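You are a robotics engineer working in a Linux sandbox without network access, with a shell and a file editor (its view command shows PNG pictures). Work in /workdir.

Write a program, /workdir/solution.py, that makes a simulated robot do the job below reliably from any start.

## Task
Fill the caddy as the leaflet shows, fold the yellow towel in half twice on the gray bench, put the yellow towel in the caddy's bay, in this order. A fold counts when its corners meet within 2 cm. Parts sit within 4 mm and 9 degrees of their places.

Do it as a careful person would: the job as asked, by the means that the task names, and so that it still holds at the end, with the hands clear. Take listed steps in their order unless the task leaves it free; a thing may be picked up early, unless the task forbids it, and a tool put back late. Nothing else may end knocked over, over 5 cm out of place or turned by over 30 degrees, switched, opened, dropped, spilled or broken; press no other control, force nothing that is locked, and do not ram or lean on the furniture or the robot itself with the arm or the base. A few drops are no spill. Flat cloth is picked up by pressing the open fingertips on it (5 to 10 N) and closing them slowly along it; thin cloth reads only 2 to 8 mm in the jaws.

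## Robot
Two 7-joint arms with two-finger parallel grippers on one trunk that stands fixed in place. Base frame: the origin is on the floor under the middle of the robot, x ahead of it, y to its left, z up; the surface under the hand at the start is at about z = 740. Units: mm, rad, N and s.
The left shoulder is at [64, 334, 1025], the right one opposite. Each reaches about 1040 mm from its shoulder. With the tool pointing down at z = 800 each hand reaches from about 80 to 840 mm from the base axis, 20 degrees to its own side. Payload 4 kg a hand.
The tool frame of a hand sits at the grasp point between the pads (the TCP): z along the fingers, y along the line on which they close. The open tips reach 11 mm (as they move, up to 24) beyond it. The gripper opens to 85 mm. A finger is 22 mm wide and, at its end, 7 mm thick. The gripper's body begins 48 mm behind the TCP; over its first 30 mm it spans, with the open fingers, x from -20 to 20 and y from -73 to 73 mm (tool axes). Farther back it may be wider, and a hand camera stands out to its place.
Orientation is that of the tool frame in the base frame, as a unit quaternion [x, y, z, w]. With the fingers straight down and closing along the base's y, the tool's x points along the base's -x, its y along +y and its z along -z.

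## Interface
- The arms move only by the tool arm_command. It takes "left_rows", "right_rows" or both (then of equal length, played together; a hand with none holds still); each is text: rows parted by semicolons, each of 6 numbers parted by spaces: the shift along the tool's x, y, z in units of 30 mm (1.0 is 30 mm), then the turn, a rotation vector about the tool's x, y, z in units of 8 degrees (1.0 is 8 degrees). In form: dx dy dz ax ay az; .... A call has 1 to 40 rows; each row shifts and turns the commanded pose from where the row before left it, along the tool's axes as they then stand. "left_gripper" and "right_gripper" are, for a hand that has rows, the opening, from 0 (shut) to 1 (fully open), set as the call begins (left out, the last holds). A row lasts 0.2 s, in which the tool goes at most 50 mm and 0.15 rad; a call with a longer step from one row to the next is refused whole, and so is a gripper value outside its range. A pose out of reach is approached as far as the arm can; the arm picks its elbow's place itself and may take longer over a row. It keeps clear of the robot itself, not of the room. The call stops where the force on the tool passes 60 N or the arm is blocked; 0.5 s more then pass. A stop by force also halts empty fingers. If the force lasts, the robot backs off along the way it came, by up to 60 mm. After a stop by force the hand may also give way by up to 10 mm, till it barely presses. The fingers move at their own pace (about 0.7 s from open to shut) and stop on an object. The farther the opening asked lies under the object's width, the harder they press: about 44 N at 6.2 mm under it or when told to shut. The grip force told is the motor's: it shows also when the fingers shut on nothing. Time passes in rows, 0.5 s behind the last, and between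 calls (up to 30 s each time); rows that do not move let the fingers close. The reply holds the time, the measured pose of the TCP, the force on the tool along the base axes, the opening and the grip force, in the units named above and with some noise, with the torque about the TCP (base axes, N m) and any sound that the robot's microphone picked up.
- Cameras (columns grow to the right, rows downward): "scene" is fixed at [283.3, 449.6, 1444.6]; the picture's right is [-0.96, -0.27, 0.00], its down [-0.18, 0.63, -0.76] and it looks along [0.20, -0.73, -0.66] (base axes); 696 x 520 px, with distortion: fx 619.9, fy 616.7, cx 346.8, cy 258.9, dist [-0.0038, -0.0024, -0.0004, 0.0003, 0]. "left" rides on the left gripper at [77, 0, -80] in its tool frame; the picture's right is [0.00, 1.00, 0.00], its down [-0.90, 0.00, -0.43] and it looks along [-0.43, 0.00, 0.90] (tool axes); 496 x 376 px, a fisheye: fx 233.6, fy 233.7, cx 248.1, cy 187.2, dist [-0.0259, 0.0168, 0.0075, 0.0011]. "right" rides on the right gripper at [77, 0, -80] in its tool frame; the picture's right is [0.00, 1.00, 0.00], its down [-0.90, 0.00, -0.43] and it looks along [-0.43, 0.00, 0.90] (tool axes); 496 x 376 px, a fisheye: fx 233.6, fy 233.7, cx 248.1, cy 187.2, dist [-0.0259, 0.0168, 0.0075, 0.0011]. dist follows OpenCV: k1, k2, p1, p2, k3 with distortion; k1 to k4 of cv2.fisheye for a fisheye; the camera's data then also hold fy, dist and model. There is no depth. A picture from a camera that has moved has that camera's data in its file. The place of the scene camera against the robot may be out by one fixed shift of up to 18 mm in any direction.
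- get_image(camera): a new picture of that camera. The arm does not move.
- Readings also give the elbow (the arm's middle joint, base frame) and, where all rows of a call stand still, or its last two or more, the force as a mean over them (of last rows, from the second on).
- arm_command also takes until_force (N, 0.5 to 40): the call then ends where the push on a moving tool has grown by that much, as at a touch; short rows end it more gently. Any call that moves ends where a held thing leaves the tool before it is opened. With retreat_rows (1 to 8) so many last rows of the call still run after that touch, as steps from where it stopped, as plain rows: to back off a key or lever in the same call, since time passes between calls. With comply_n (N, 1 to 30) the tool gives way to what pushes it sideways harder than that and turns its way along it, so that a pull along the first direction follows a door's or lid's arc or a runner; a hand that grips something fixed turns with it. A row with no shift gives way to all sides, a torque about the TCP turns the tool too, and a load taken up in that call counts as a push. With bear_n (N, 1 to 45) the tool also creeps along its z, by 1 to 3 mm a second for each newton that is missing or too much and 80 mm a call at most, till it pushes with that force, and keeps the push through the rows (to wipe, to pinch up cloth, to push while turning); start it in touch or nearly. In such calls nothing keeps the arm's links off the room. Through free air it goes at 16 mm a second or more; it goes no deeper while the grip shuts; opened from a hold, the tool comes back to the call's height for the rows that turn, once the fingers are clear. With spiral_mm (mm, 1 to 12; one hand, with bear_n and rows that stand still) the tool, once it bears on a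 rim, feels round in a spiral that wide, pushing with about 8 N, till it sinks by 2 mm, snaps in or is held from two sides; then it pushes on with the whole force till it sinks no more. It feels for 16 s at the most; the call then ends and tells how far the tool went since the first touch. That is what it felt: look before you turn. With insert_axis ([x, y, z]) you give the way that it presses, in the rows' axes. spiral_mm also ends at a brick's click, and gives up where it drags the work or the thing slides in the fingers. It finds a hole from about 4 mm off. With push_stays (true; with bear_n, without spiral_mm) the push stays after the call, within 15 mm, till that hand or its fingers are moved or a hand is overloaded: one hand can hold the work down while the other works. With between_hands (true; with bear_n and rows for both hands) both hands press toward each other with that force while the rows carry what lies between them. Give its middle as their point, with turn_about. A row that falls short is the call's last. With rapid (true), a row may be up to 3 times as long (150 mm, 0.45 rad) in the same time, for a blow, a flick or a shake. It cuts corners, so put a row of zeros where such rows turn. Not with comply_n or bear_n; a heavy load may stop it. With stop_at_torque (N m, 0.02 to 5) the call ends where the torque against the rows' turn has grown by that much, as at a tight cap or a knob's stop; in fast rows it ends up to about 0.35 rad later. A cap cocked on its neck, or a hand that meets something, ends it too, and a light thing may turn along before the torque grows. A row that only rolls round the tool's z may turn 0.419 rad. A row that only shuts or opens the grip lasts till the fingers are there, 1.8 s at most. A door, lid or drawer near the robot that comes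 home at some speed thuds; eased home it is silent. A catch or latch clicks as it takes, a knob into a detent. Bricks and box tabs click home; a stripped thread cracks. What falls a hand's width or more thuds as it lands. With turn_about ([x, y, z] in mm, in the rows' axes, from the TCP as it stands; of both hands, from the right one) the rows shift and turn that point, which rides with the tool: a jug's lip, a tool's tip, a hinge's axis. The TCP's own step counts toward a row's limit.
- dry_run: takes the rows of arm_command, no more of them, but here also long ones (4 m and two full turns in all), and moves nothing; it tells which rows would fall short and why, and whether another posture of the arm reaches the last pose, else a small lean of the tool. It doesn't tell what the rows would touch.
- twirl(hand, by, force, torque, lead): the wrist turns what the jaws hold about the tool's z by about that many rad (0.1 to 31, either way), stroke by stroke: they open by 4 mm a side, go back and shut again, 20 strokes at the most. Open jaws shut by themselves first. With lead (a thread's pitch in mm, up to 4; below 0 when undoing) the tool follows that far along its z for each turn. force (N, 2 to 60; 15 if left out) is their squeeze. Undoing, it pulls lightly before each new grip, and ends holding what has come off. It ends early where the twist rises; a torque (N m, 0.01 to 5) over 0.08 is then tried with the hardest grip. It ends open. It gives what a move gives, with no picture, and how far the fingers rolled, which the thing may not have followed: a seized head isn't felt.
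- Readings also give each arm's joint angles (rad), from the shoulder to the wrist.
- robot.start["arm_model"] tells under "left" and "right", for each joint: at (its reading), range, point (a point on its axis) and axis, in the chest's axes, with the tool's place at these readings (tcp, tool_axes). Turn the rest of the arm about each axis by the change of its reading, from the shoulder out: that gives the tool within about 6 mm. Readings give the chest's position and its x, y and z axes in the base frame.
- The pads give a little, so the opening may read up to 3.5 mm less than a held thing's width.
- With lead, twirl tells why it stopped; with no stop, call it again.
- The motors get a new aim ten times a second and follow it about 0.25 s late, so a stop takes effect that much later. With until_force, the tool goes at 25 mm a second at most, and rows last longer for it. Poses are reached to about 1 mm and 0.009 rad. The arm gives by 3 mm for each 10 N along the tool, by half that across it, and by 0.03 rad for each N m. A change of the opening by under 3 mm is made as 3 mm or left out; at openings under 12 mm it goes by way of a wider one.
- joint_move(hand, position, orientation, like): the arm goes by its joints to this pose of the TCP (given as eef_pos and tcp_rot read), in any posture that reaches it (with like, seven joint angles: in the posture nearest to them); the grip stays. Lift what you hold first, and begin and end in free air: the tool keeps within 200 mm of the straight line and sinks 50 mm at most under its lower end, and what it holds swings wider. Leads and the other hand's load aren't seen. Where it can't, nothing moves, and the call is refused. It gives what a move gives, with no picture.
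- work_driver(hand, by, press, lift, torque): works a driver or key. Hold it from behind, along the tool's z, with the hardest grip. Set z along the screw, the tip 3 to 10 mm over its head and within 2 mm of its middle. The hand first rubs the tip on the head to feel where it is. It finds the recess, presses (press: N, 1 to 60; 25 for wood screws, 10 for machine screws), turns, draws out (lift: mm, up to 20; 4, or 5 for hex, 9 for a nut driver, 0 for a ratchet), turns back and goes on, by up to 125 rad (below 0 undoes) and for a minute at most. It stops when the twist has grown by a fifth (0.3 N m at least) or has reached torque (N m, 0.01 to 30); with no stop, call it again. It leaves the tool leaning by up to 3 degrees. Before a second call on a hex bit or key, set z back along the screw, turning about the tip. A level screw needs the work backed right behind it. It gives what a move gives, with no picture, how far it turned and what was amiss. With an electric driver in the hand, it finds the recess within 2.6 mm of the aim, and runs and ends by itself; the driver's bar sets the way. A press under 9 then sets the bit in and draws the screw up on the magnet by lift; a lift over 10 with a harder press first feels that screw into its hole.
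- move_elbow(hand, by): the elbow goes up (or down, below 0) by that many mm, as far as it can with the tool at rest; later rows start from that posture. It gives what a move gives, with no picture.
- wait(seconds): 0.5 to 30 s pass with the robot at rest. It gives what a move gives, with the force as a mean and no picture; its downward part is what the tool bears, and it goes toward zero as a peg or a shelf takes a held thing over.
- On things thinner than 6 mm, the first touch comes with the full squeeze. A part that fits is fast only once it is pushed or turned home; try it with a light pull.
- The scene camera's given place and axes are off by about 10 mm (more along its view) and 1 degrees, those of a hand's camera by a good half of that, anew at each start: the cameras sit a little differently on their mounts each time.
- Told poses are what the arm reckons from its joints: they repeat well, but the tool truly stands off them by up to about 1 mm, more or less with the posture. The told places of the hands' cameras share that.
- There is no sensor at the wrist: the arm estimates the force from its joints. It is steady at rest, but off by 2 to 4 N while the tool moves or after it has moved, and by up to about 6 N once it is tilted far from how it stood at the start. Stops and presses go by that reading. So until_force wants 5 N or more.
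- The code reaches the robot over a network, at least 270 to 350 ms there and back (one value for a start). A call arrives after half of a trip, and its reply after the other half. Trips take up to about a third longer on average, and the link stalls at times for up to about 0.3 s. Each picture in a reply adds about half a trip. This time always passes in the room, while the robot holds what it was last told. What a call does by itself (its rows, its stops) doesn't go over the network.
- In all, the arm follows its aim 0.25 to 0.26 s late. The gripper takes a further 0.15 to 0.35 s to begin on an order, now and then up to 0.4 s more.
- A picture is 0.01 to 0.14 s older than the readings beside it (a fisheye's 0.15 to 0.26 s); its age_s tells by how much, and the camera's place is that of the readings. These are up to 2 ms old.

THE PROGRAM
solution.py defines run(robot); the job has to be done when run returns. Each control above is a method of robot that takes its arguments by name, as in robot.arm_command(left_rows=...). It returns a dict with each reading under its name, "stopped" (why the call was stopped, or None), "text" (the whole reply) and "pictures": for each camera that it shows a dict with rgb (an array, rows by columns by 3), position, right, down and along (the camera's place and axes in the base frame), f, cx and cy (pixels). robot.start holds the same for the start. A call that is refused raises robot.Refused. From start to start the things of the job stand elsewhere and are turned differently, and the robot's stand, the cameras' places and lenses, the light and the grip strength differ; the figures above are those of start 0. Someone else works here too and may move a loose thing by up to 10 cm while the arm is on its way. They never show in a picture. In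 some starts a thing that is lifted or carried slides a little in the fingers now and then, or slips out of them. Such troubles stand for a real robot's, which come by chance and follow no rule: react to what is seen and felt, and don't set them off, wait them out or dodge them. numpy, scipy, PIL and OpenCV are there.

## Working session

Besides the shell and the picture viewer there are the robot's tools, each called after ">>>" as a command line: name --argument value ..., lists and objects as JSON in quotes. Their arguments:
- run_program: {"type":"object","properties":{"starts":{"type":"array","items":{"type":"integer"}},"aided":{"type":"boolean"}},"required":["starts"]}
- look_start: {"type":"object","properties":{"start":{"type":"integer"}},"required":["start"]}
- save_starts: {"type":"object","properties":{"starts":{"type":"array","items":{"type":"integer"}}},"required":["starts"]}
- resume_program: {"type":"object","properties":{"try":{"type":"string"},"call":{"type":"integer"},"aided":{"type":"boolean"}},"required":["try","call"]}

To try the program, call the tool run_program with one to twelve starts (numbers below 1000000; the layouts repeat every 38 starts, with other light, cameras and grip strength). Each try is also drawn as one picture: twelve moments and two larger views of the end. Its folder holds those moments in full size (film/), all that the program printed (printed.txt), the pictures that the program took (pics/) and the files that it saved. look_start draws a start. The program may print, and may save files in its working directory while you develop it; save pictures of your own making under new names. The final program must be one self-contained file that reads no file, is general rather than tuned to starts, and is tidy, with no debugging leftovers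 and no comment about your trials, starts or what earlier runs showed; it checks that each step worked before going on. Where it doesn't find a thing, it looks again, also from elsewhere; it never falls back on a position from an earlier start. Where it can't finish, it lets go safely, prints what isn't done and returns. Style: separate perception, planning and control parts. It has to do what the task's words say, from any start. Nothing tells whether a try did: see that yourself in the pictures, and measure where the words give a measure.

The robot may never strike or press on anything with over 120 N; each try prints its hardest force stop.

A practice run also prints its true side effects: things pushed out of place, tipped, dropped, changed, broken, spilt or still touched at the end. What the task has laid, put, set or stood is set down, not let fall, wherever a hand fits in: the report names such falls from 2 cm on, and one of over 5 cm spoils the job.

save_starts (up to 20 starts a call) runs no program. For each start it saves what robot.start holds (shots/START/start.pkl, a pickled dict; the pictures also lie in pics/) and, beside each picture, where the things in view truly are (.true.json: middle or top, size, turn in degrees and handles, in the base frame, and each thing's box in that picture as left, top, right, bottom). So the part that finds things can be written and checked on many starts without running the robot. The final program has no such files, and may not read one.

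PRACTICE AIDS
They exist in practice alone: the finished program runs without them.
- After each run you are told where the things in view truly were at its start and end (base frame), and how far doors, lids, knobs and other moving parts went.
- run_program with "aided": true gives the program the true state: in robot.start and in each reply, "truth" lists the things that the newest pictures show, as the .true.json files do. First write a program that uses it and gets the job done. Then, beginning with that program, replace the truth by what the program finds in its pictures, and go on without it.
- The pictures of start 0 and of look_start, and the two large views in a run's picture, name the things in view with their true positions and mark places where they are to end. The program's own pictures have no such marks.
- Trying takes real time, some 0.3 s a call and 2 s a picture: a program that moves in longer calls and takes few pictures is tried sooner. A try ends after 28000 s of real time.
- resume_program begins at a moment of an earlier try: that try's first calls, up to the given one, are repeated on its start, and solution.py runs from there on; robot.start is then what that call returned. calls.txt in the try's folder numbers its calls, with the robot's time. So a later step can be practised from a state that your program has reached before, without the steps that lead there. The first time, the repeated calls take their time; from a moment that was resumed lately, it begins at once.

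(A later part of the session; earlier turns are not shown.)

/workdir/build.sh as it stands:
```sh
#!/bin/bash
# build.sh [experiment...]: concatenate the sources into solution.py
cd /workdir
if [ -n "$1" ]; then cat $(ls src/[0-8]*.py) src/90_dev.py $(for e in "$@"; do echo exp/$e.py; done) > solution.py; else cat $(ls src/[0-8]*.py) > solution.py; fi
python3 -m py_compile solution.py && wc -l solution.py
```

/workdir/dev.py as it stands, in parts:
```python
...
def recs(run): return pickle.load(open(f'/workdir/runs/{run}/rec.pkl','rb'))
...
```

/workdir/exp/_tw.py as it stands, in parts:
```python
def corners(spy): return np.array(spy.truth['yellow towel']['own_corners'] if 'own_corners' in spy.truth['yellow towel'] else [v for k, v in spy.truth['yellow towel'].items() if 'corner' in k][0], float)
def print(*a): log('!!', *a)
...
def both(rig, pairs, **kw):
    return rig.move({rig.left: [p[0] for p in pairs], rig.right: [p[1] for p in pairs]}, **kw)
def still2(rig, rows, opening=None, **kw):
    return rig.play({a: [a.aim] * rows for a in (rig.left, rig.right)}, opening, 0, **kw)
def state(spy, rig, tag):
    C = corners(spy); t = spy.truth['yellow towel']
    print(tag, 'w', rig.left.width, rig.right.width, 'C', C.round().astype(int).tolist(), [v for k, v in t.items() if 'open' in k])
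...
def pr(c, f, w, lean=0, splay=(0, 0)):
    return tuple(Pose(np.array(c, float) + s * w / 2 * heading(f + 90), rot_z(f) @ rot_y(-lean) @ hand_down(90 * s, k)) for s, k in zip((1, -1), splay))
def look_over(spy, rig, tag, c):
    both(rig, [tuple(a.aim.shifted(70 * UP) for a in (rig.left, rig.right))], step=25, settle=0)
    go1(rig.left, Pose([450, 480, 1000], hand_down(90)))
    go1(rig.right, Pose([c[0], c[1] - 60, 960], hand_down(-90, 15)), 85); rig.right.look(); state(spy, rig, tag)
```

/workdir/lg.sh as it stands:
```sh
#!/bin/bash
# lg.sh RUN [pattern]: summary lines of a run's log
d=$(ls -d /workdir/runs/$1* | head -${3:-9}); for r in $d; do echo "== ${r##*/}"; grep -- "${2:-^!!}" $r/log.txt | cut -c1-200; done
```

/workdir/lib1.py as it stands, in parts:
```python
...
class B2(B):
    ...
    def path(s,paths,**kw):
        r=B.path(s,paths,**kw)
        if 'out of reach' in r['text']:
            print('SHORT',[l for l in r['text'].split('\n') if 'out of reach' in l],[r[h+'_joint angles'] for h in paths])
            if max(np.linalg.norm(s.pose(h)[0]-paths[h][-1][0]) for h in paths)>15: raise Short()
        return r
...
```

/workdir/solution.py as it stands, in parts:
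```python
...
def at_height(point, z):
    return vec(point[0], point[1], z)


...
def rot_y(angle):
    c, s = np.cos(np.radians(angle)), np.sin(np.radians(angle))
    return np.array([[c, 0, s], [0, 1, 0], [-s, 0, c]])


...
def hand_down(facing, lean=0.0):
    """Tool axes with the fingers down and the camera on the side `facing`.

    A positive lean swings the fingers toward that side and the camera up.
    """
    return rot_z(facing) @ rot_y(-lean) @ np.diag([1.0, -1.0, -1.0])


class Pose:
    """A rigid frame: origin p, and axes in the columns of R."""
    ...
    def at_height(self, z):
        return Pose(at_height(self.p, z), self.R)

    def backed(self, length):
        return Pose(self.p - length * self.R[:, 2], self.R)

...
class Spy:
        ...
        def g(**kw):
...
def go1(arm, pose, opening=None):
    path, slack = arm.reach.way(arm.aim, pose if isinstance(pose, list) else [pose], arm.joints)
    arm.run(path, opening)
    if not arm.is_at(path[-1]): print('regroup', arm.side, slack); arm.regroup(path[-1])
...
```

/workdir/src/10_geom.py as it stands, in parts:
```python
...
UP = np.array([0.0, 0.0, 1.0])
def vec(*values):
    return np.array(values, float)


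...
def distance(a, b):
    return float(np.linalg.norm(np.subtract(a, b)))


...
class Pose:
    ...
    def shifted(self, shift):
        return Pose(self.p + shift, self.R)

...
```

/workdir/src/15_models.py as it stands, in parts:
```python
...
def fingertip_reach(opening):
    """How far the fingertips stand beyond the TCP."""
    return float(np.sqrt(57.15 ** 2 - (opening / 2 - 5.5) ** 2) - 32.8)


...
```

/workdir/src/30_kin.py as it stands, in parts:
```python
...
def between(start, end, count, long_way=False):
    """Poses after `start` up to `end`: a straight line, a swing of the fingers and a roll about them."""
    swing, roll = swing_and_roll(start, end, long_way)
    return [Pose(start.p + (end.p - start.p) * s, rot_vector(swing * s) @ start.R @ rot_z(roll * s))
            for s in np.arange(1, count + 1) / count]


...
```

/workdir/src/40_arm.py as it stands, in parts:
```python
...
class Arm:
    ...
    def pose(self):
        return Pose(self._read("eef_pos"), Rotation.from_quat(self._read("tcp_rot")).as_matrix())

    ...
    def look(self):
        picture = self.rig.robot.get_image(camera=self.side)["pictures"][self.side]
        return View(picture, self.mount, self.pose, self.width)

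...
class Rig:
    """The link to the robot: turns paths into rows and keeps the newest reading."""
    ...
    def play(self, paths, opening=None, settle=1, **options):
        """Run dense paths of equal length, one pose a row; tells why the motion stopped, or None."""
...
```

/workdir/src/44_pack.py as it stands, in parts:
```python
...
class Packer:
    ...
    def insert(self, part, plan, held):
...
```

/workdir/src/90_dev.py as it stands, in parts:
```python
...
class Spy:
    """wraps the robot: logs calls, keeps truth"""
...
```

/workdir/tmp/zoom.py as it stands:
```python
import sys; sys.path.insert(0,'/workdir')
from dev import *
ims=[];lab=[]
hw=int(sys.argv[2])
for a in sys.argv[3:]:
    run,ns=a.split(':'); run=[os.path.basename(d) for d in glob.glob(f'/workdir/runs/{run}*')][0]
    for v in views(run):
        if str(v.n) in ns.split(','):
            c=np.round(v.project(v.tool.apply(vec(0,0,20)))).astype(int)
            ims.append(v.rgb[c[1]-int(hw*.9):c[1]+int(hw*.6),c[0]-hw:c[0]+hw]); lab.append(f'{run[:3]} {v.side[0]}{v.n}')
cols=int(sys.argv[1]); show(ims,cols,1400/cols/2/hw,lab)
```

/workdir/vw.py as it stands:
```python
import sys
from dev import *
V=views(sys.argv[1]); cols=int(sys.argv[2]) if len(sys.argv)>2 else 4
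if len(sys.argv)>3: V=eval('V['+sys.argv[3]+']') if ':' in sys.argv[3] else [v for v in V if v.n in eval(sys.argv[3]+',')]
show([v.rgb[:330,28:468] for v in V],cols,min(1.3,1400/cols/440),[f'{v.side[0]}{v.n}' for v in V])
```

View /workdir/tmp/m.png

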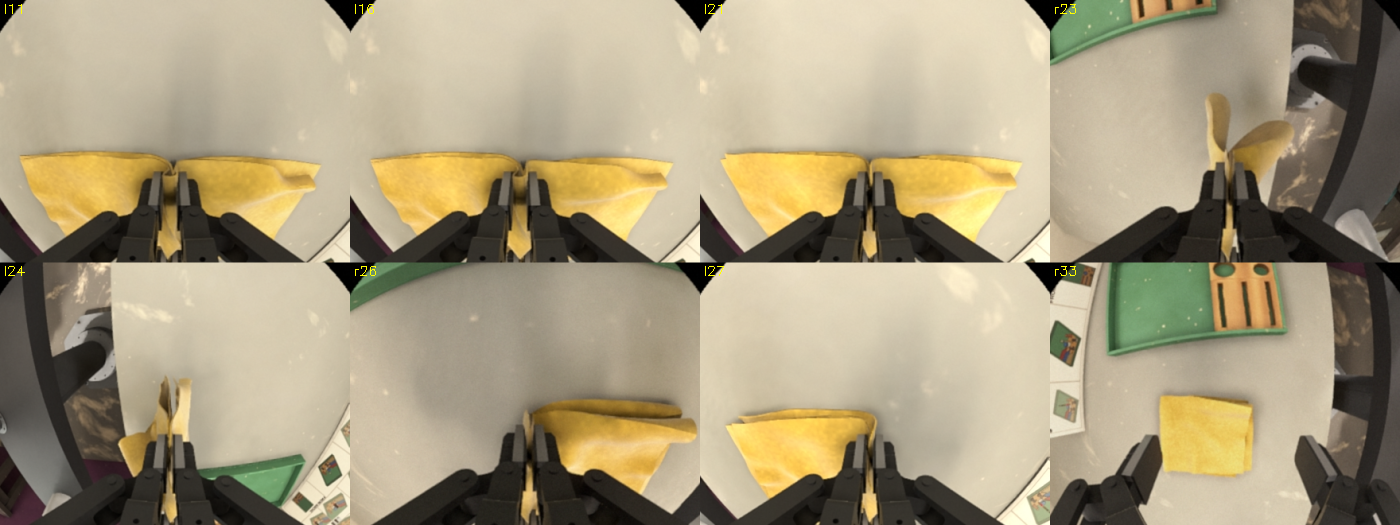

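```bash
cd /workdir; cat > tmp/cs.py <<'E'
import sys; sys.path.insert(0,'/workdir')
from dev import *
for run in sys.argv[1:]:
    for d in sorted(glob.glob(f'/workdir/runs/{run}*')):
        for r in recs(os.path.basename(d)):
            t=[t for t in r['truth'] or [] if 'towel' in t['name']]
            if t: print(os.path.basename(d)[:3],r['n'],r['camera'][0],np.round(t[0]['own_corners']).astype(int).tolist())
E
python3 tmp/cs.py 026 027 | head -12
```

```text
026 1 r [[396, 125, 742], [399, 131, 741], [714, 123, 741], [706, 112, 745]]
026 5 r [[421, 121, 742], [422, 125, 741], [695, 116, 741], [679, 107, 744]]
026 6 l [[421, 121, 742], [422, 125, 741], [695, 116, 741], [679, 107, 744]]
026 8 r [[432, 82, 782], [428, 65, 753], [449, 66, 758], [437, 102, 792]]
026 9 l [[430, 82, 782], [427, 65, 753], [447, 66, 757], [435, 102, 792]]
026 11 r [[483, 85, 741], [459, 52, 742], [474, 58, 741], [511, 103, 755]]
026 12 l [[483, 85, 741], [459, 52, 742], [474, 58, 741], [511, 103, 755]]
026 18 r [[494, 95, 743], [466, 56, 742], [480, 61, 741], [516, 105, 754]]
027 1 r [[421, 121, 742], [422, 125, 741], [695, 116, 741], [679, 107, 744]]
027 6 l [[419, 116, 743], [418, 119, 741], [694, 115, 741], [679, 107, 743]]
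027 11 l [[423, 120, 743], [422, 123, 741], [695, 115, 741], [681, 106, 743]]
027 16 l [[419, 116, 743], [417, 118, 741], [693, 116, 741], [678, 108, 744]]
```

```bash
cd /workdir; python3 tmp/cs.py 027 | tail -7; python3 tmp/zoom.py 4 60 027:6,11,16,21,24,27,23,26
```

```text
027 16 l [[419, 116, 743], [417, 118, 741], [693, 116, 741], [678, 108, 744]]
027 21 l [[427, 124, 742], [416, 117, 741], [693, 116, 741], [679, 107, 744]]
027 23 r [[416, 105, 790], [418, 106, 771], [430, 105, 773], [439, 107, 793]]
027 24 l [[416, 105, 790], [418, 105, 771], [429, 105, 773], [438, 107, 793]]
027 26 r [[492, 114, 746], [477, 108, 742], [481, 108, 741], [508, 123, 749]]
027 27 l [[492, 114, 746], [477, 108, 742], [481, 108, 741], [508, 123, 749]]
027 33 r [[508, 127, 746], [492, 123, 742], [494, 121, 741], [522, 133, 750]]
```

View /workdir/tmp/m.png

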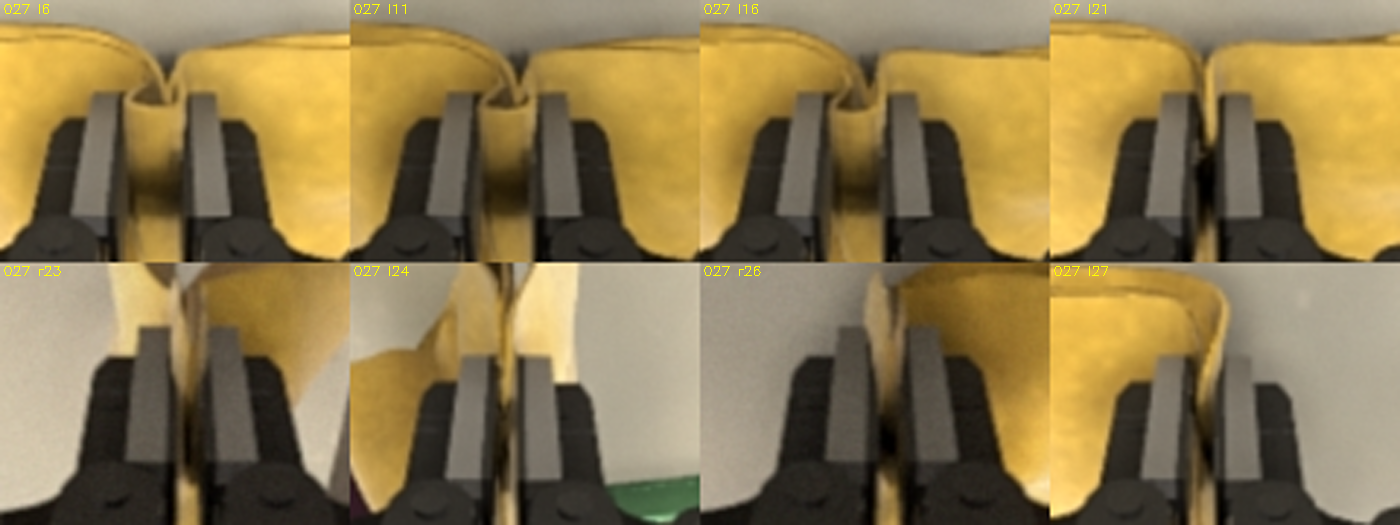

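```bash
cd /workdir; cat >> exp/_tw.py <<'E'
def spread(spy):
    C = corners(spy); return round(max(distance(a, b) for a in C for b in C))
def sweep_pinch(rig, g, inward, op, force=7, share=0.5):
    both(rig, [tuple(p.shifted(40 * UP) for p in g), g], step=25, opening=op)
    still2(rig, 6, bear_n=force); z = rig.left.pose.p[2], rig.right.pose.p[2]
    n = int(round(op / 4.4))
    rig.play({a: between(a.aim, a.aim.shifted(share * (op - 4) * inward), n) for a in (rig.left, rig.right)}, 0, 1, bear_n=force)
    print('pinch', z, rig.left.width, rig.right.width, rig.left.pose.p, rig.right.pose.p)
E
cat > exp/t9.py <<'E'
def run(robot):
    spy = Spy(robot); rig = Rig(spy); L, R = rig.left, rig.right; X = vec(1, 0, 0); Y = vec(0, 1, 0)
    R.look(); C = corners(spy); yl, yr = 125 - 13, -9 + 10; W = yl - yr; yc = (yl + yr) / 2; op = 40; S = (-4, -4)
    P = lambda x, z, lean=0: pr([x, yc, z], 0, W, lean, S)
    x = 396 - 4 + op / 2
    both(rig, [pr([x, yc, 900], 0, W + 160, 0, S), P(x, 850)], opening=op)
    sweep_pinch(rig, P(x, 748 + fingertip_reach(op), 4), X, op); R.look(); L.look(); state(spy, rig, 'pinched')
    both(rig, [P(x + 20, 800), P(x + 60, 980), P(400, 1085)], step=25, settle=6, opening=0); state(spy, rig, 'hang'); L.look()
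    both(rig, [P(410, 1050), P(690, 840, 15)], step=25, settle=1); state(spy, rig, 'laid'); L.look()
    C = corners(spy); e = C[np.argsort(C[:, 0])[:2]].mean(axis=0); xe = e[0] + 30
    both(rig, [P((690 + xe) / 2, 890), P(xe, 786), P(xe, 774)], step=20, settle=2); state(spy, rig, 'folded'); L.look()
    still2(rig, 1, op); state(spy, rig, 'opened')
    look_over(spy, rig, 'fold2', [xe + 50, yc]); print('spread', spread(spy))
E
./build.sh _tw t9
```

```text
2051 solution.py
```

>>> resume_program --try "025_start7" --call 78 --aided true

```text
start 7: the program ran to its end; ended at 223 s after 18 calls; force stops 0; side effects: none; picture: runs/028_start7/film.png
truly, at the start (base frame, mm): green caddy middle [610.0, -217.0, 755.0], turned -84.0 degrees; bamboo rib middle [623.0, -454.0, 776.0], turned -87.0 degrees; blue rib middle [666.0, -452.0, 776.0], turned -87.0 degrees; red rib middle [580.0, -456.0, 776.0], turned -87.0 degrees; slip jar middle [785.0, -543.0, 765.0], turned -40.0 degrees; texture roller middle [496.0, -630.0, 773.0], turned 53.0 degrees; round stamp middle [565.0, -584.0, 766.0], turned 108.0 degrees; square stamp middle [616.0, -376.0, 775.0], turned -11.0 degrees; slip brush middle [388.0, -425.0, 819.0], turned -87.0 degrees; yellow towel middle [596.0, 51.0, 758.0], its own corners [[558.0, 61.0, 743.0], [508.0, 123.0, 764.0], [673.0, 19.0, 741.0], [651.0, -46.0, 748.0]], 24% lying open; gray bench top [735.0, -170.0, 740.0], turned -90.0 degrees; caddy's bay top [664.0, -211.0, 746.0], turned -84.0 degrees; drying board middle [525.0, -459.0, 754.0], turned -87.0 degrees
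truly, at the end (base frame, mm): green caddy middle [610.0, -217.0, 755.0], turned -84.0 degrees; bamboo rib middle [623.0, -454.0, 776.0], turned -87.0 degrees; blue rib middle [666.0, -452.0, 776.0], turned -87.0 degrees; red rib middle [580.0, -456.0, 776.0], turned -87.0 degrees; slip jar middle [785.0, -543.0, 765.0], turned -40.0 degrees; square stamp middle [616.0, -376.0, 775.0], turned -11.0 degrees; slip brush middle [388.0, -425.0, 819.0], turned -87.0 degrees; yellow towel middle [520.0, 29.0, 747.0], its own corners [[442.0, 124.0, 744.0], [574.0, -47.0, 741.0], [414.0, 35.0, 742.0], [453.0, 115.0, 751.0]], 30% lying open; gray bench top [735.0, -170.0, 740.0], turned -90.0 degrees; caddy's bay top [664.0, -211.0, 746.0], turned -84.0 degrees
```

```bash
cd /workdir; ./lg.sh 028; python3 vw.py 028_start7 3 '-6:'; tail -1 runs/028_start7/calls.txt
```

```text
== 028_start7
!! pinch (np.float64(765.1), np.float64(764.0)) 2.5 2.1 [430.1 110.9 767.1] [430.7   3.8 765.8]
!! pinched w 2.5 2.1 C [[431, 122, 743], [427, 124, 740], [707, 128, 741], [699, 117, 744]] [0.45]
!! hang w 2.5 2.1 C [[398, 122, 1060], [361, -18, 934], [394, 51, 742], [402, 107, 775]] [0.1]
!! laid w 2.5 2.1 C [[694, 122, 816], [629, -71, 741], [418, 41, 742], [457, 106, 758]] [0.47]
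!! folded w 2.5 2.1 C [[468, 123, 749], [573, -47, 741], [414, 37, 742], [458, 111, 750]] [0.29]
!! opened w 40.5 40.1 C [[449, 122, 754], [574, -47, 741], [414, 35, 742], [454, 113, 754]] [0.3]
!! fold2 w 40.5 85.1 C [[442, 124, 744], [574, -47, 741], [414, 35, 742], [453, 115, 751]] [0.3]
!! spread 216
96 222.8 s get_image
```

View /workdir/tmp/m.png

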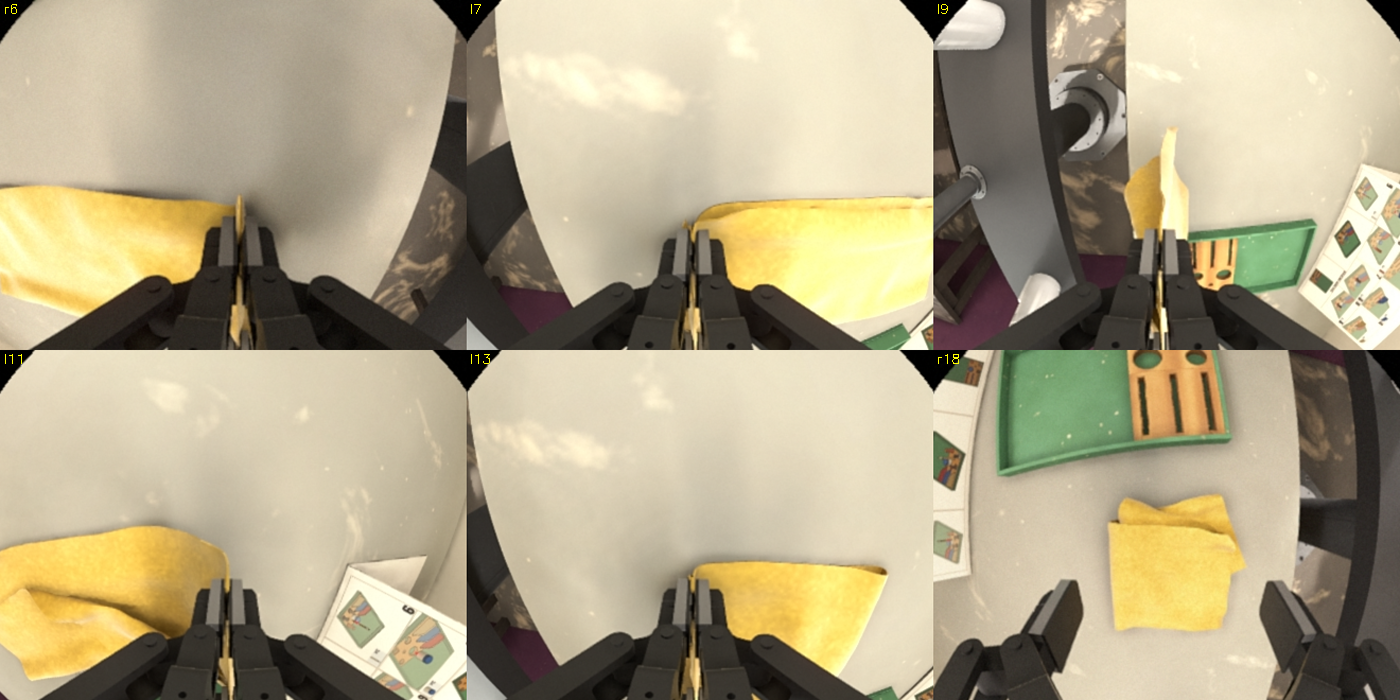

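```bash
cd /workdir; python3 tmp/zoom.py 3 70 028:6,7,9; grep -A1 -B3 "!! pinch " runs/028_start7/log.txt | cut -c1-330
```

```text
  #3 arm_c t193.4 r11 l[412.2 113.4 769.1] F[-0.7 -0.1  0.7] w40.5 q[-0.3  2.1  0.5  0.4 -2.5] r[412.    0.4 770.4] F[ 0.5  1.6 -2.4] w40.5 q[ 0.7  1.9 -0.9  0.7 -1.6] {'left_gripper': 0.47, 'right_gripper': 0.47} 
  #4 arm_c t195.5 r19 l[412.8 112.8 765.1] F[-2.   1.9  7.4] w40.9 q[-0.3  2.1  0.5  0.4 -2.5] r[412.5   0.9 764. ] F[-0.3 -0.6  6.1] w40.5 q[ 0.7  1.8 -0.9  0.7 -1.5] {'bear_n': 7} 
  #5 arm_c t198.3 r33 l[430.1 110.9 767.1] F[-3.7 -2.5  5.6] w2.5 q[-0.3  2.   0.4  0.4 -2.5] r[430.7   3.8 765.8] F[-0.3  1.6  5.5] w2.1 q[ 0.7  1.8 -0.9  0.7 -1.5] {'bear_n': 7, 'left_gripper': 0.0, 'right_gripper': 0.0} 
!! pinch (np.float64(765.1), np.float64(764.0)) 2.5 2.1 [430.1 110.9 767.1] [430.7   3.8 765.8]
#6 img right
```

View /workdir/tmp/m.png

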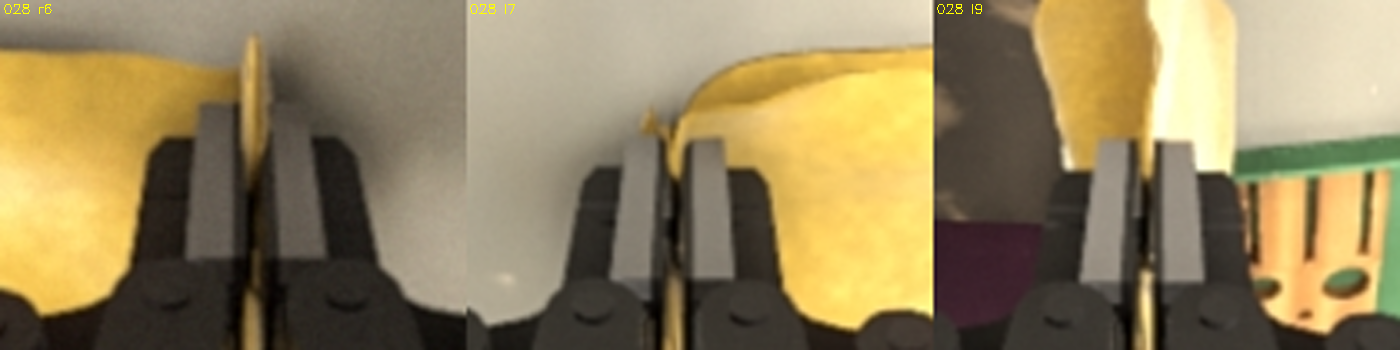

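```bash
cd /workdir; cat > exp/t10.py <<'E'
def run(robot):
    spy = Spy(robot); rig = Rig(spy); L, R = rig.left, rig.right; X = vec(1, 0, 0); Y = vec(0, 1, 0)
    R.look(); go1(L, Pose([690, 130, 900], hand_down(90))); go1(R, Pose([420, 110, 900], hand_down(90)))
    def cs(tag):
        C = corners(spy).round().astype(int).tolist(); print(tag, 'R', R.width, C[0], C[1], ' L', L.width, C[3], C[2])
    for force, op, *vs in eval(open('/workdir/tmp/trials').read()):
        C = corners(spy); g = []; sh = {}
        for arm, s, (inset, side, tilt, share) in zip((L, R), (1, -1), vs):
            two = C[np.argsort(-s * C[:, 0])[:2]]; y, x = two[:, 1].min(), s * (s * two[:, 0]).max()
            g.append(Pose([x - s * (inset + op / 2), y - side, 748], rot_y(s * tilt) @ hand_down(90)).backed(fingertip_reach(op)))
            sh[arm] = -s * share * (op - 4) * X
        cs(f'{force} {op} {vs}\n!!     before')
        both(rig, [tuple(p.at_height(830) for p in g), g], step=25, opening=op)
        still2(rig, 6, bear_n=force); n = int(round(op / 4.4))
        rig.play({a: between(a.aim, a.aim.shifted(sh[a]), n) for a in (L, R)}, 0, 1, bear_n=force); cs('    pinch '); L.look(); R.look()
        h = L.pose, R.pose
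        for dz, dx in ((12, 0), (70, 15)):
            both(rig, [(h[0].shifted(dz * UP - dx * X), h[1].shifted(dz * UP + dx * X))], step=15, opening=0); cs(f'    up {dz}')
        L.look(); R.look()
        both(rig, [h], step=15)
        rig.play({a: between(a.aim, a.aim.shifted(-sh[a]), n) for a in (L, R)}, op, 1, bear_n=force)
        both(rig, [tuple(p.at_height(830) for p in g)], step=15); L.look(); R.look()
    cs('end')
E
echo "[(7,54,(-4,16,0,0.5),(-4,16,3,0.5)),(15,44,(-4,16,0,0.5),(-4,16,0,0)),(7,66,(-4,16,0,0.5),(-4,16,0,0))]" > tmp/trials
./build.sh _tw t10; python3 - <<'E'
s=open('/workdir/solution.py').read().replace("eval(open('/workdir/tmp/trials').read())",open('/workdir/tmp/trials').read().strip())
open('/workdir/solution.py','w').write(s)
E
```

```text
2061 solution.py
```

>>> resume_program --try "025_start7" --call 78 --aided true

```text
start 7: the program ran to its end; ended at 263 s after 45 calls; force stops 0; side effects: none; picture: runs/029_start7/film.png
truly, at the start (base frame, mm): green caddy middle [610.0, -217.0, 755.0], turned -84.0 degrees; bamboo rib middle [623.0, -454.0, 776.0], turned -87.0 degrees; blue rib middle [666.0, -452.0, 776.0], turned -87.0 degrees; red rib middle [580.0, -456.0, 776.0], turned -87.0 degrees; slip jar middle [785.0, -543.0, 765.0], turned -40.0 degrees; texture roller middle [496.0, -630.0, 773.0], turned 53.0 degrees; round stamp middle [565.0, -584.0, 766.0], turned 108.0 degrees; square stamp middle [616.0, -376.0, 775.0], turned -11.0 degrees; slip brush middle [388.0, -425.0, 819.0], turned -87.0 degrees; yellow towel middle [596.0, 51.0, 758.0], its own corners [[558.0, 61.0, 743.0], [508.0, 123.0, 764.0], [673.0, 19.0, 741.0], [651.0, -46.0, 748.0]], 24% lying open; gray bench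 top [735.0, -170.0, 740.0], turned -90.0 degrees; caddy's bay top [664.0, -211.0, 746.0], turned -84.0 degrees; drying board middle [525.0, -459.0, 754.0], turned -87.0 degrees
truly, at the end (base frame, mm): green caddy middle [610.0, -217.0, 755.0], turned -84.0 degrees; slip jar middle [785.0, -543.0, 765.0], turned -40.0 degrees; yellow towel middle [526.0, 81.0, 747.0], its own corners [[393.0, 154.0, 746.0], [378.0, 133.0, 741.0], [651.0, 149.0, 741.0], [654.0, 141.0, 769.0]], 44% lying open; caddy's bay top [664.0, -211.0, 746.0], turned -84.0 degrees; throwing kit leaflet middle [927.0, -164.0, 873.0], turned -96.0 degrees
```

```bash
cd /workdir; ./lg.sh 029; python3 tmp/zoom.py 6 70 029:$(grep -o '^#[0-9]*' runs/029_start7/log.txt | tr -d '#' | tail -18 | paste -sd,)
```

```text
== 029_start7
!! 7 54 [(-4, 16, 0, 0.5), (-4, 16, 3, 0.5)]
!!     before R 85.1 [396, 125, 742] [399, 131, 741]  L 28.3 [706, 112, 745] [714, 123, 741]
!!     pinch  R 4.0 [443, 129, 742] [441, 128, 741]  L 4.4 [669, 108, 769] [682, 119, 741]
!!     up 12 R 2.9 [445, 125, 747] [417, 123, 741]  L 4.4 [667, 108, 775] [677, 120, 746]
!!     up 70 R 2.9 [459, 129, 813] [407, 133, 741]  L 4.4 [654, 107, 839] [664, 120, 810]
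!! 15 44 [(-4, 16, 0, 0.5), (-4, 16, 0, 0)]
!!     before R 54.3 [402, 135, 745] [369, 132, 741]  L 54.0 [672, 143, 746] [680, 139, 741]
!!     pinch  R 3.6 [394, 147, 757] [394, 131, 741]  L 4.0 [645, 125, 769] [646, 139, 742]
!!     up 12 R 3.6 [392, 143, 757] [387, 128, 741]  L 4.0 [643, 127, 771] [644, 141, 744]
!!     up 70 R 3.6 [422, 143, 826] [410, 131, 810]  L 4.0 [630, 125, 839] [631, 139, 812]
!! 7 66 [(-4, 16, 0, 0.5), (-4, 16, 0, 0)]
!!     before R 43.5 [401, 149, 750] [379, 135, 741]  L 44.1 [675, 141, 754] [675, 141, 741]
!!     pinch  R 3.6 [408, 144, 756] [405, 131, 740]  L 4.8 [615, 132, 764] [615, 140, 743]
!!     up 12 R 3.6 [405, 143, 761] [405, 130, 741]  L 4.8 [612, 132, 771] [612, 141, 750]
!!     up 70 R 3.6 [419, 145, 825] [420, 132, 804]  L 4.8 [602, 133, 836] [603, 141, 815]
!! end R 67.3 [393, 154, 746] [378, 133, 741]  L 66.3 [654, 141, 769] [651, 149, 741]
```

View /workdir/tmp/m.png

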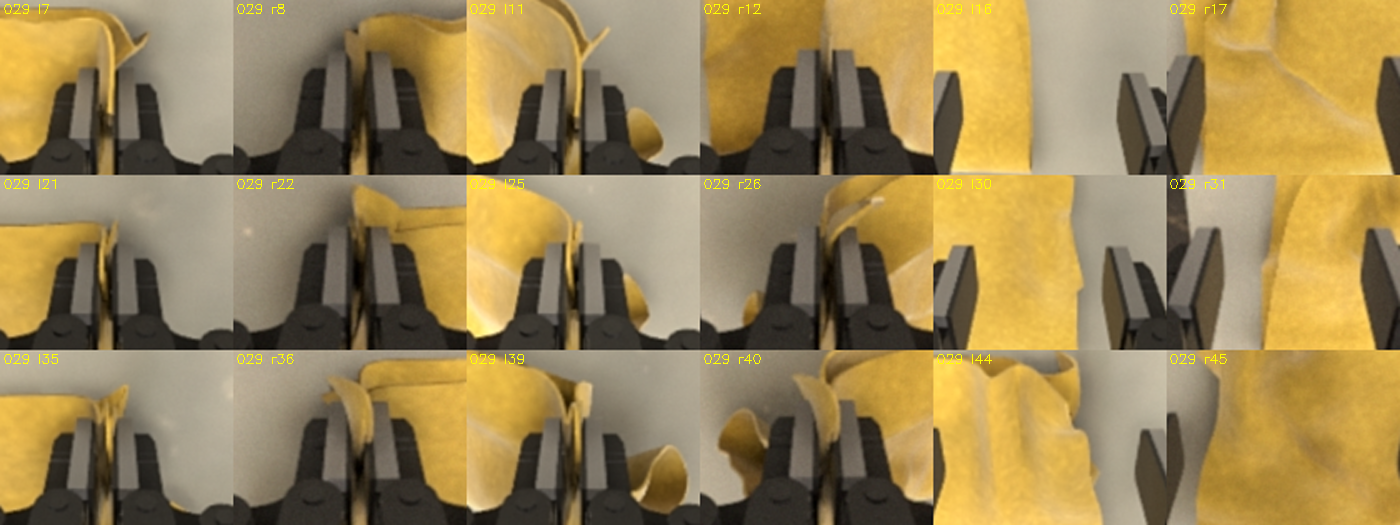

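```bash
cd /workdir; cat > exp/t7.py <<'E'
def run(robot):
    spy = Spy(robot); rig = Rig(spy); L, R = rig.left, rig.right; X = vec(1, 0, 0); Y = vec(0, 1, 0)
    R.look(); C = corners(spy); xm = 552; yl, yr = 121 - 14, -9 + 9; W = yl - yr; yc = (yl + yr) / 2; op = 70; S = (0, -8)
    g = pr([xm, yc, 748 + fingertip_reach(op)], 0, W, 0, S)
    both(rig, [pr([xm, yc, 900], 0, W + 160, 0, S), pr([xm, yc, 850], 0, W, 0, S), g], opening=op, step=30)
    still2(rig, 6, bear_n=10); still2(rig, 1, 0, bear_n=10); print('pinch', L.width, R.width, L.pose.p, R.pose.p); L.look(); state(spy, rig, 'pinched')
    P = lambda x, z, lean=0: pr([x, yc, z], 0, W, lean, S)
    both(rig, [P(xm, 930), P(430, 935)], step=15, settle=6, opening=0); state(spy, rig, 'hang'); L.look()
    both(rig, [P(440, 900), P(590, 790), P(620, 772)], step=15, settle=2); state(spy, rig, 'laid'); L.look()
    still2(rig, 1, 16); state(spy, rig, 'opened')
    both(rig, [P(622, 780), P(650, 786), P(660, 830)], step=8)
    look_over(spy, rig, 'fold2', [540, yc]); print('spread', spread(spy))
E
./build.sh _tw t7
```

```text
2050 solution.py
```

>>> resume_program --try "025_start7" --call 78 --aided true

```text
start 7: the program ran to its end; ended at 225 s after 15 calls; force stops 0; side effects: none; picture: runs/030_start7/film.png
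truly, at the start (base frame, mm): green caddy middle [610.0, -217.0, 755.0], turned -84.0 degrees; bamboo rib middle [623.0, -454.0, 776.0], turned -87.0 degrees; blue rib middle [666.0, -452.0, 776.0], turned -87.0 degrees; red rib middle [580.0, -456.0, 776.0], turned -87.0 degrees; slip jar middle [785.0, -543.0, 765.0], turned -40.0 degrees; texture roller middle [496.0, -630.0, 773.0], turned 53.0 degrees; round stamp middle [565.0, -584.0, 766.0], turned 108.0 degrees; square stamp middle [616.0, -376.0, 775.0], turned -11.0 degrees; slip brush middle [388.0, -425.0, 819.0], turned -87.0 degrees; yellow towel middle [596.0, 51.0, 758.0], its own corners [[558.0, 61.0, 743.0], [508.0, 123.0, 764.0], [673.0, 19.0, 741.0], [651.0, -46.0, 748.0]], 24% lying open; gray bench top [735.0, -170.0, 740.0], turned -90.0 degrees; caddy's bay top [664.0, -211.0, 746.0], turned -84.0 degrees; drying board middle [525.0, -459.0, 754.0], turned -87.0 degrees
truly, at the end (base frame, mm): green caddy middle [610.0, -217.0, 755.0], turned -84.0 degrees; bamboo rib middle [623.0, -454.0, 776.0], turned -87.0 degrees; blue rib middle [666.0, -452.0, 776.0], turned -87.0 degrees; red rib middle [580.0, -456.0, 776.0], turned -87.0 degrees; slip jar middle [785.0, -543.0, 765.0], turned -40.0 degrees; texture roller middle [496.0, -630.0, 773.0], turned 53.0 degrees; square stamp middle [616.0, -376.0, 775.0], turned -11.0 degrees; slip brush middle [388.0, -425.0, 819.0], turned -87.0 degrees; yellow towel middle [598.0, 70.0, 746.0], its own corners [[536.0, 153.0, 747.0], [532.0, 150.0, 743.0], [528.0, 146.0, 741.0], [574.0, 140.0, 749.0]], 26% lying open; gray bench top [735.0, -170.0, 740.0], turned -90.0 degrees; caddy's bay top [664.0, -211.0, 746.0], turned -84.0 degrees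; throwing kit leaflet middle [927.0, -164.0, 873.0], turned -96.0 degrees
```

```bash
cd /workdir; ./lg.sh 030; python3 vw.py 030_start7 4 '-4:'; tail -1 runs/030_start7/calls.txt
```

```text
== 030_start7
!! pinch 10.4 3.6 [553.2 106.6 767.4] [555.3   2.6 766.2]
!! pinched w 10.4 3.6 C [[427, 125, 742], [429, 129, 741], [688, 124, 741], [678, 113, 745]] [0.41]
!! hang w 4.4 3.6 C [[416, 133, 782], [421, 135, 783], [427, 128, 775], [439, 119, 790]] [0.08]
!! laid w 4.4 3.6 C [[502, 135, 741], [510, 138, 742], [506, 134, 741], [553, 129, 748]] [0.21]
!! opened w 16.3 15.6 C [[501, 135, 741], [510, 138, 742], [506, 134, 741], [552, 130, 748]] [0.22]
!! fold2 w 16.3 85.1 C [[536, 153, 747], [532, 150, 743], [528, 146, 741], [574, 140, 749]] [0.26]
!! spread 47
93 224.9 s get_image
```

View /workdir/tmp/m.png

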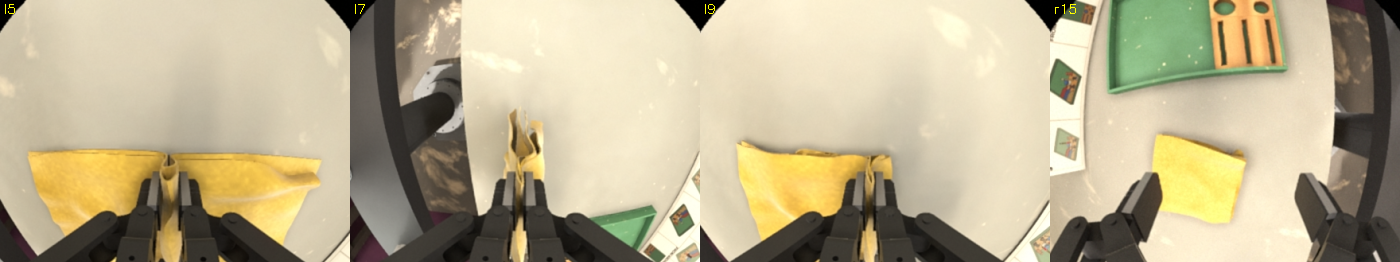

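```bash
cd /workdir; cat > exp/t7.py <<'E'
def run(robot):
    spy = Spy(robot); rig = Rig(spy); L, R = rig.left, rig.right; X = vec(1, 0, 0); Y = vec(0, 1, 0)
    R.look(); C = corners(spy); xm = 547; yl, yr = 121 - 14, -9 + 9; W = yl - yr; yc = (yl + yr) / 2; op = 70; S = (0, -8)
    g = pr([xm, yc, 748 + fingertip_reach(op)], 0, W, 0, S)
    both(rig, [pr([xm, yc, 900], 0, W + 160, 0, S), pr([xm, yc, 850], 0, W, 0, S), g], opening=op, step=30)
    still2(rig, 6, bear_n=10); still2(rig, 1, 0, bear_n=10); print('pinch', L.width, R.width, L.pose.p, R.pose.p); L.look(); state(spy, rig, 'pinched')
    P = lambda x, z, lean=0: tuple(p.backed(24) for p in pr([x, yc, z], 0, W, lean, S))
    both(rig, [P(xm - 20, 850), P(460, 905), P(320, 905), P(320, 830)], step=20, settle=3, opening=0); state(spy, rig, 'hang'); L.look()
    both(rig, [P(400, 790, -20), P(480, 765, -35), P(550, 755, -35)], step=15, settle=2); state(spy, rig, 'laid'); L.look()
    still2(rig, 1, 16); state(spy, rig, 'opened')
    both(rig, [(L.aim.backed(40), R.aim.backed(40))], step=8)
    look_over(spy, rig, 'fold2', [480, yc]); print('spread', spread(spy))
E
./build.sh _tw t7
```

```text
2050 solution.py
```

>>> resume_program --try "025_start7" --call 78 --aided true

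```text
start 7: the program ran to its end; ended at 225 s after 15 calls; force stops 0; side effects: none; picture: runs/031_start7/film.png
truly, at the start (base frame, mm): green caddy middle [610.0, -217.0, 755.0], turned -84.0 degrees; bamboo rib middle [623.0, -454.0, 776.0], turned -87.0 degrees; blue rib middle [666.0, -452.0, 776.0], turned -87.0 degrees; red rib middle [580.0, -456.0, 776.0], turned -87.0 degrees; slip jar middle [785.0, -543.0, 765.0], turned -40.0 degrees; texture roller middle [496.0, -630.0, 773.0], turned 53.0 degrees; round stamp middle [565.0, -584.0, 766.0], turned 108.0 degrees; square stamp middle [616.0, -376.0, 775.0], turned -11.0 degrees; slip brush middle [388.0, -425.0, 819.0], turned -87.0 degrees; yellow towel middle [596.0, 51.0, 758.0], its own corners [[558.0, 61.0, 743.0], [508.0, 123.0, 764.0], [673.0, 19.0, 741.0], [651.0, -46.0, 748.0]], 24% lying open; gray bench top [735.0, -170.0, 740.0], turned -90.0 degrees; caddy's bay top [664.0, -211.0, 746.0], turned -84.0 degrees; drying board middle [525.0, -459.0, 754.0], turned -87.0 degrees
truly, at the end (base frame, mm): green caddy middle [610.0, -217.0, 755.0], turned -84.0 degrees; bamboo rib middle [623.0, -454.0, 776.0], turned -87.0 degrees; blue rib middle [666.0, -452.0, 776.0], turned -87.0 degrees; red rib middle [580.0, -456.0, 776.0], turned -87.0 degrees; slip jar middle [785.0, -543.0, 765.0], turned -40.0 degrees; round stamp middle [565.0, -584.0, 766.0], turned 108.0 degrees; square stamp middle [616.0, -376.0, 775.0], turned -11.0 degrees; slip brush middle [388.0, -425.0, 819.0], turned -87.0 degrees; yellow towel middle [496.0, 59.0, 744.0], its own corners [[424.0, 124.0, 748.0], [422.0, 126.0, 746.0], [408.0, 121.0, 742.0], [428.0, 132.0,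 752.0]], 27% lying open; gray bench top [735.0, -170.0, 740.0], turned -90.0 degrees; caddy's bay top [664.0, -211.0, 746.0], turned -84.0 degrees
```

```bash
cd /workdir; ./lg.sh 031; python3 vw.py 031_start7 4 '-4:'; tail -1 runs/031_start7/calls.txt
```

```text
== 031_start7
!! pinch 4.4 5.5 [549.  106.3 767.1] [550.3   2.7 766.4]
!! pinched w 4.4 5.5 C [[427, 127, 742], [428, 130, 741], [688, 125, 741], [670, 117, 743]] [0.41]
!! hang w 4.4 3.2 C [[305, 129, 703], [311, 131, 697], [314, 126, 681], [320, 128, 701]] [0.06]
!! laid w 4.4 3.2 C [[425, 124, 748], [422, 126, 745], [408, 121, 742], [428, 133, 751]] [0.25]
!! opened w 15.6 16.0 C [[424, 124, 748], [421, 126, 746], [408, 121, 742], [427, 132, 752]] [0.25]
!! SHORT ['right hand out of reach, approached as far as the arm can: row 1 (row 1: joint 4, 6 at its end (1 is at the shoulder); short by 7.0 mm and 0.0 rad)']
!! SHORT ['right hand out of reach, approached as far as the arm can: row 1 (row 1: joint 6 at its end (1 is at the shoulder); short by 6.0 mm and 0.0 rad)']
!! fold2 w 15.6 85.1 C [[424, 124, 748], [422, 126, 746], [408, 121, 742], [428, 132, 752]] [0.27]
!! spread 25
93 224.6 s get_image
```

View /workdir/tmp/m.png

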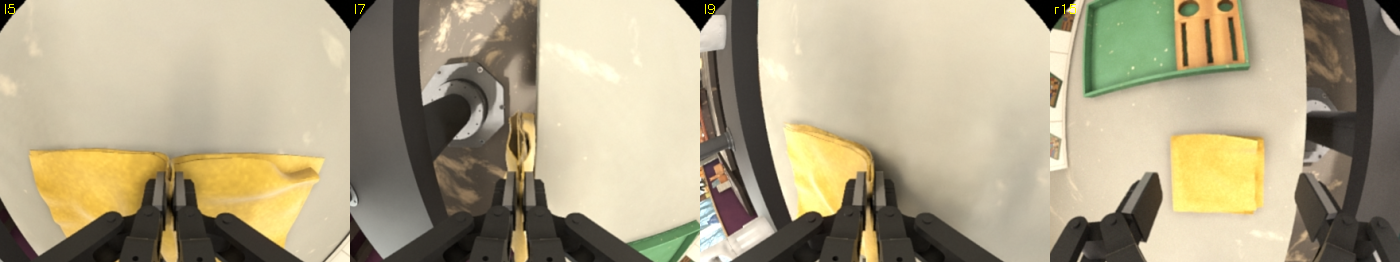

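```bash
cd /workdir; cat > exp/t9.py <<'E'
def run(robot):
    spy = Spy(robot); rig = Rig(spy); L, R = rig.left, rig.right; X = vec(1, 0, 0); Y = vec(0, 1, 0)
    R.look(); C = corners(spy); yl, yr = 125 - 16, -9 + 10; W = yl - yr; yc = (yl + yr) / 2; op = 50; S = (0, -8)
    P = lambda x, z, lean=0: tuple(p.backed(24) for p in pr([x, yc, z], 0, W, lean, S))
    x = 396 - 4 + op / 2
    both(rig, [pr([x, yc, 900], 0, W + 160, 0, S), P(x, 850)], opening=op)
    sweep_pinch(rig, P(x, 744), X, op, 10); L.look(); state(spy, rig, 'pinched')
    both(rig, [P(x + 20, 780), P(x + 40, 960), P(320, 1060), P(320, 970)], step=25, settle=3, opening=0); state(spy, rig, 'hang'); L.look()
    both(rig, [P(480, 880, 10), P(690, 790, 15)], step=25, settle=1); state(spy, rig, 'laid'); L.look()
    C = corners(spy); e = C[np.argsort(C[:, 0])[:2]].mean(axis=0); xe = e[0] + 38
    both(rig, [P((690 + xe) / 2, 860), P(xe, 765), P(xe, 756)], step=20, settle=2); state(spy, rig, 'folded'); L.look()
    still2(rig, 1, op); state(spy, rig, 'opened'); L.look()
    look_over(spy, rig, 'fold2', [xe + 50, yc]); print('spread', spread(spy))
E
./build.sh _tw t9
```

```text
2051 solution.py
```

>>> resume_program --try "025_start7" --call 78 --aided true

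```text
start 7: the program ran to its end; ended at 225 s after 18 calls; force stops 0; side effects: none; picture: runs/032_start7/film.png
truly, at the start (base frame, mm): green caddy middle [610.0, -217.0, 755.0], turned -84.0 degrees; bamboo rib middle [623.0, -454.0, 776.0], turned -87.0 degrees; blue rib middle [666.0, -452.0, 776.0], turned -87.0 degrees; red rib middle [580.0, -456.0, 776.0], turned -87.0 degrees; slip jar middle [785.0, -543.0, 765.0], turned -40.0 degrees; texture roller middle [496.0, -630.0, 773.0], turned 53.0 degrees; round stamp middle [565.0, -584.0, 766.0], turned 108.0 degrees; square stamp middle [616.0, -376.0, 775.0], turned -11.0 degrees; slip brush middle [388.0, -425.0, 819.0], turned -87.0 degrees; yellow towel middle [596.0, 51.0, 758.0], its own corners [[558.0, 61.0, 743.0], [508.0, 123.0, 764.0], [673.0, 19.0, 741.0], [651.0, -46.0, 748.0]], 24% lying open; gray bench top [735.0, -170.0, 740.0], turned -90.0 degrees; caddy's bay top [664.0, -211.0, 746.0], turned -84.0 degrees; drying board middle [525.0, -459.0, 754.0], turned -87.0 degrees
truly, at the end (base frame, mm): green caddy middle [610.0, -217.0, 755.0], turned -84.0 degrees; bamboo rib middle [623.0, -454.0, 776.0], turned -87.0 degrees; blue rib middle [666.0, -452.0, 776.0], turned -87.0 degrees; red rib middle [580.0, -456.0, 776.0], turned -87.0 degrees; slip jar middle [785.0, -543.0, 765.0], turned -40.0 degrees; square stamp middle [616.0, -376.0, 775.0], turned -11.0 degrees; slip brush middle [388.0, -425.0, 819.0], turned -87.0 degrees; yellow towel middle [518.0, 67.0, 747.0], its own corners [[460.0, 121.0, 759.0], [461.0, 123.0, 745.0], [429.0, 122.0, 741.0], [459.0, 157.0, 755.0]], 28% lying open; gray bench top [735.0, -170.0, 740.0], turned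 -90.0 degrees; caddy's bay top [664.0, -211.0, 746.0], turned -84.0 degrees; throwing kit leaflet middle [927.0, -164.0, 873.0], turned -96.0 degrees
```

```bash
cd /workdir; ./lg.sh 032; python3 vw.py 032_start7 3 '-6:'; tail -1 runs/032_start7/calls.txt
```

```text
== 032_start7
!! pinch (np.float64(762.1), np.float64(761.8)) 4.0 3.2 [439.9 108.3 767. ] [440.4   0.5 765.7]
!! pinched w 4.0 3.2 C [[438, 124, 745], [439, 126, 741], [706, 128, 741], [698, 117, 744]] [0.43]
!! hang w 4.0 2.9 C [[318, 124, 969], [319, 126, 965], [298, 119, 678], [321, 142, 702]] [0.06]
!! laid w 3.6 2.9 C [[687, 123, 792], [689, 125, 788], [429, 122, 745], [459, 157, 755]] [0.44]
!! folded w 3.6 2.9 C [[481, 123, 758], [482, 126, 754], [429, 122, 744], [459, 157, 755]] [0.28]
!! opened w 50.0 50.0 C [[460, 122, 757], [461, 123, 745], [429, 122, 741], [459, 157, 755]] [0.28]
!! fold2 w 50.0 85.1 C [[460, 121, 759], [461, 123, 745], [429, 122, 741], [459, 157, 755]] [0.28]
!! spread 48
96 224.5 s get_image
```

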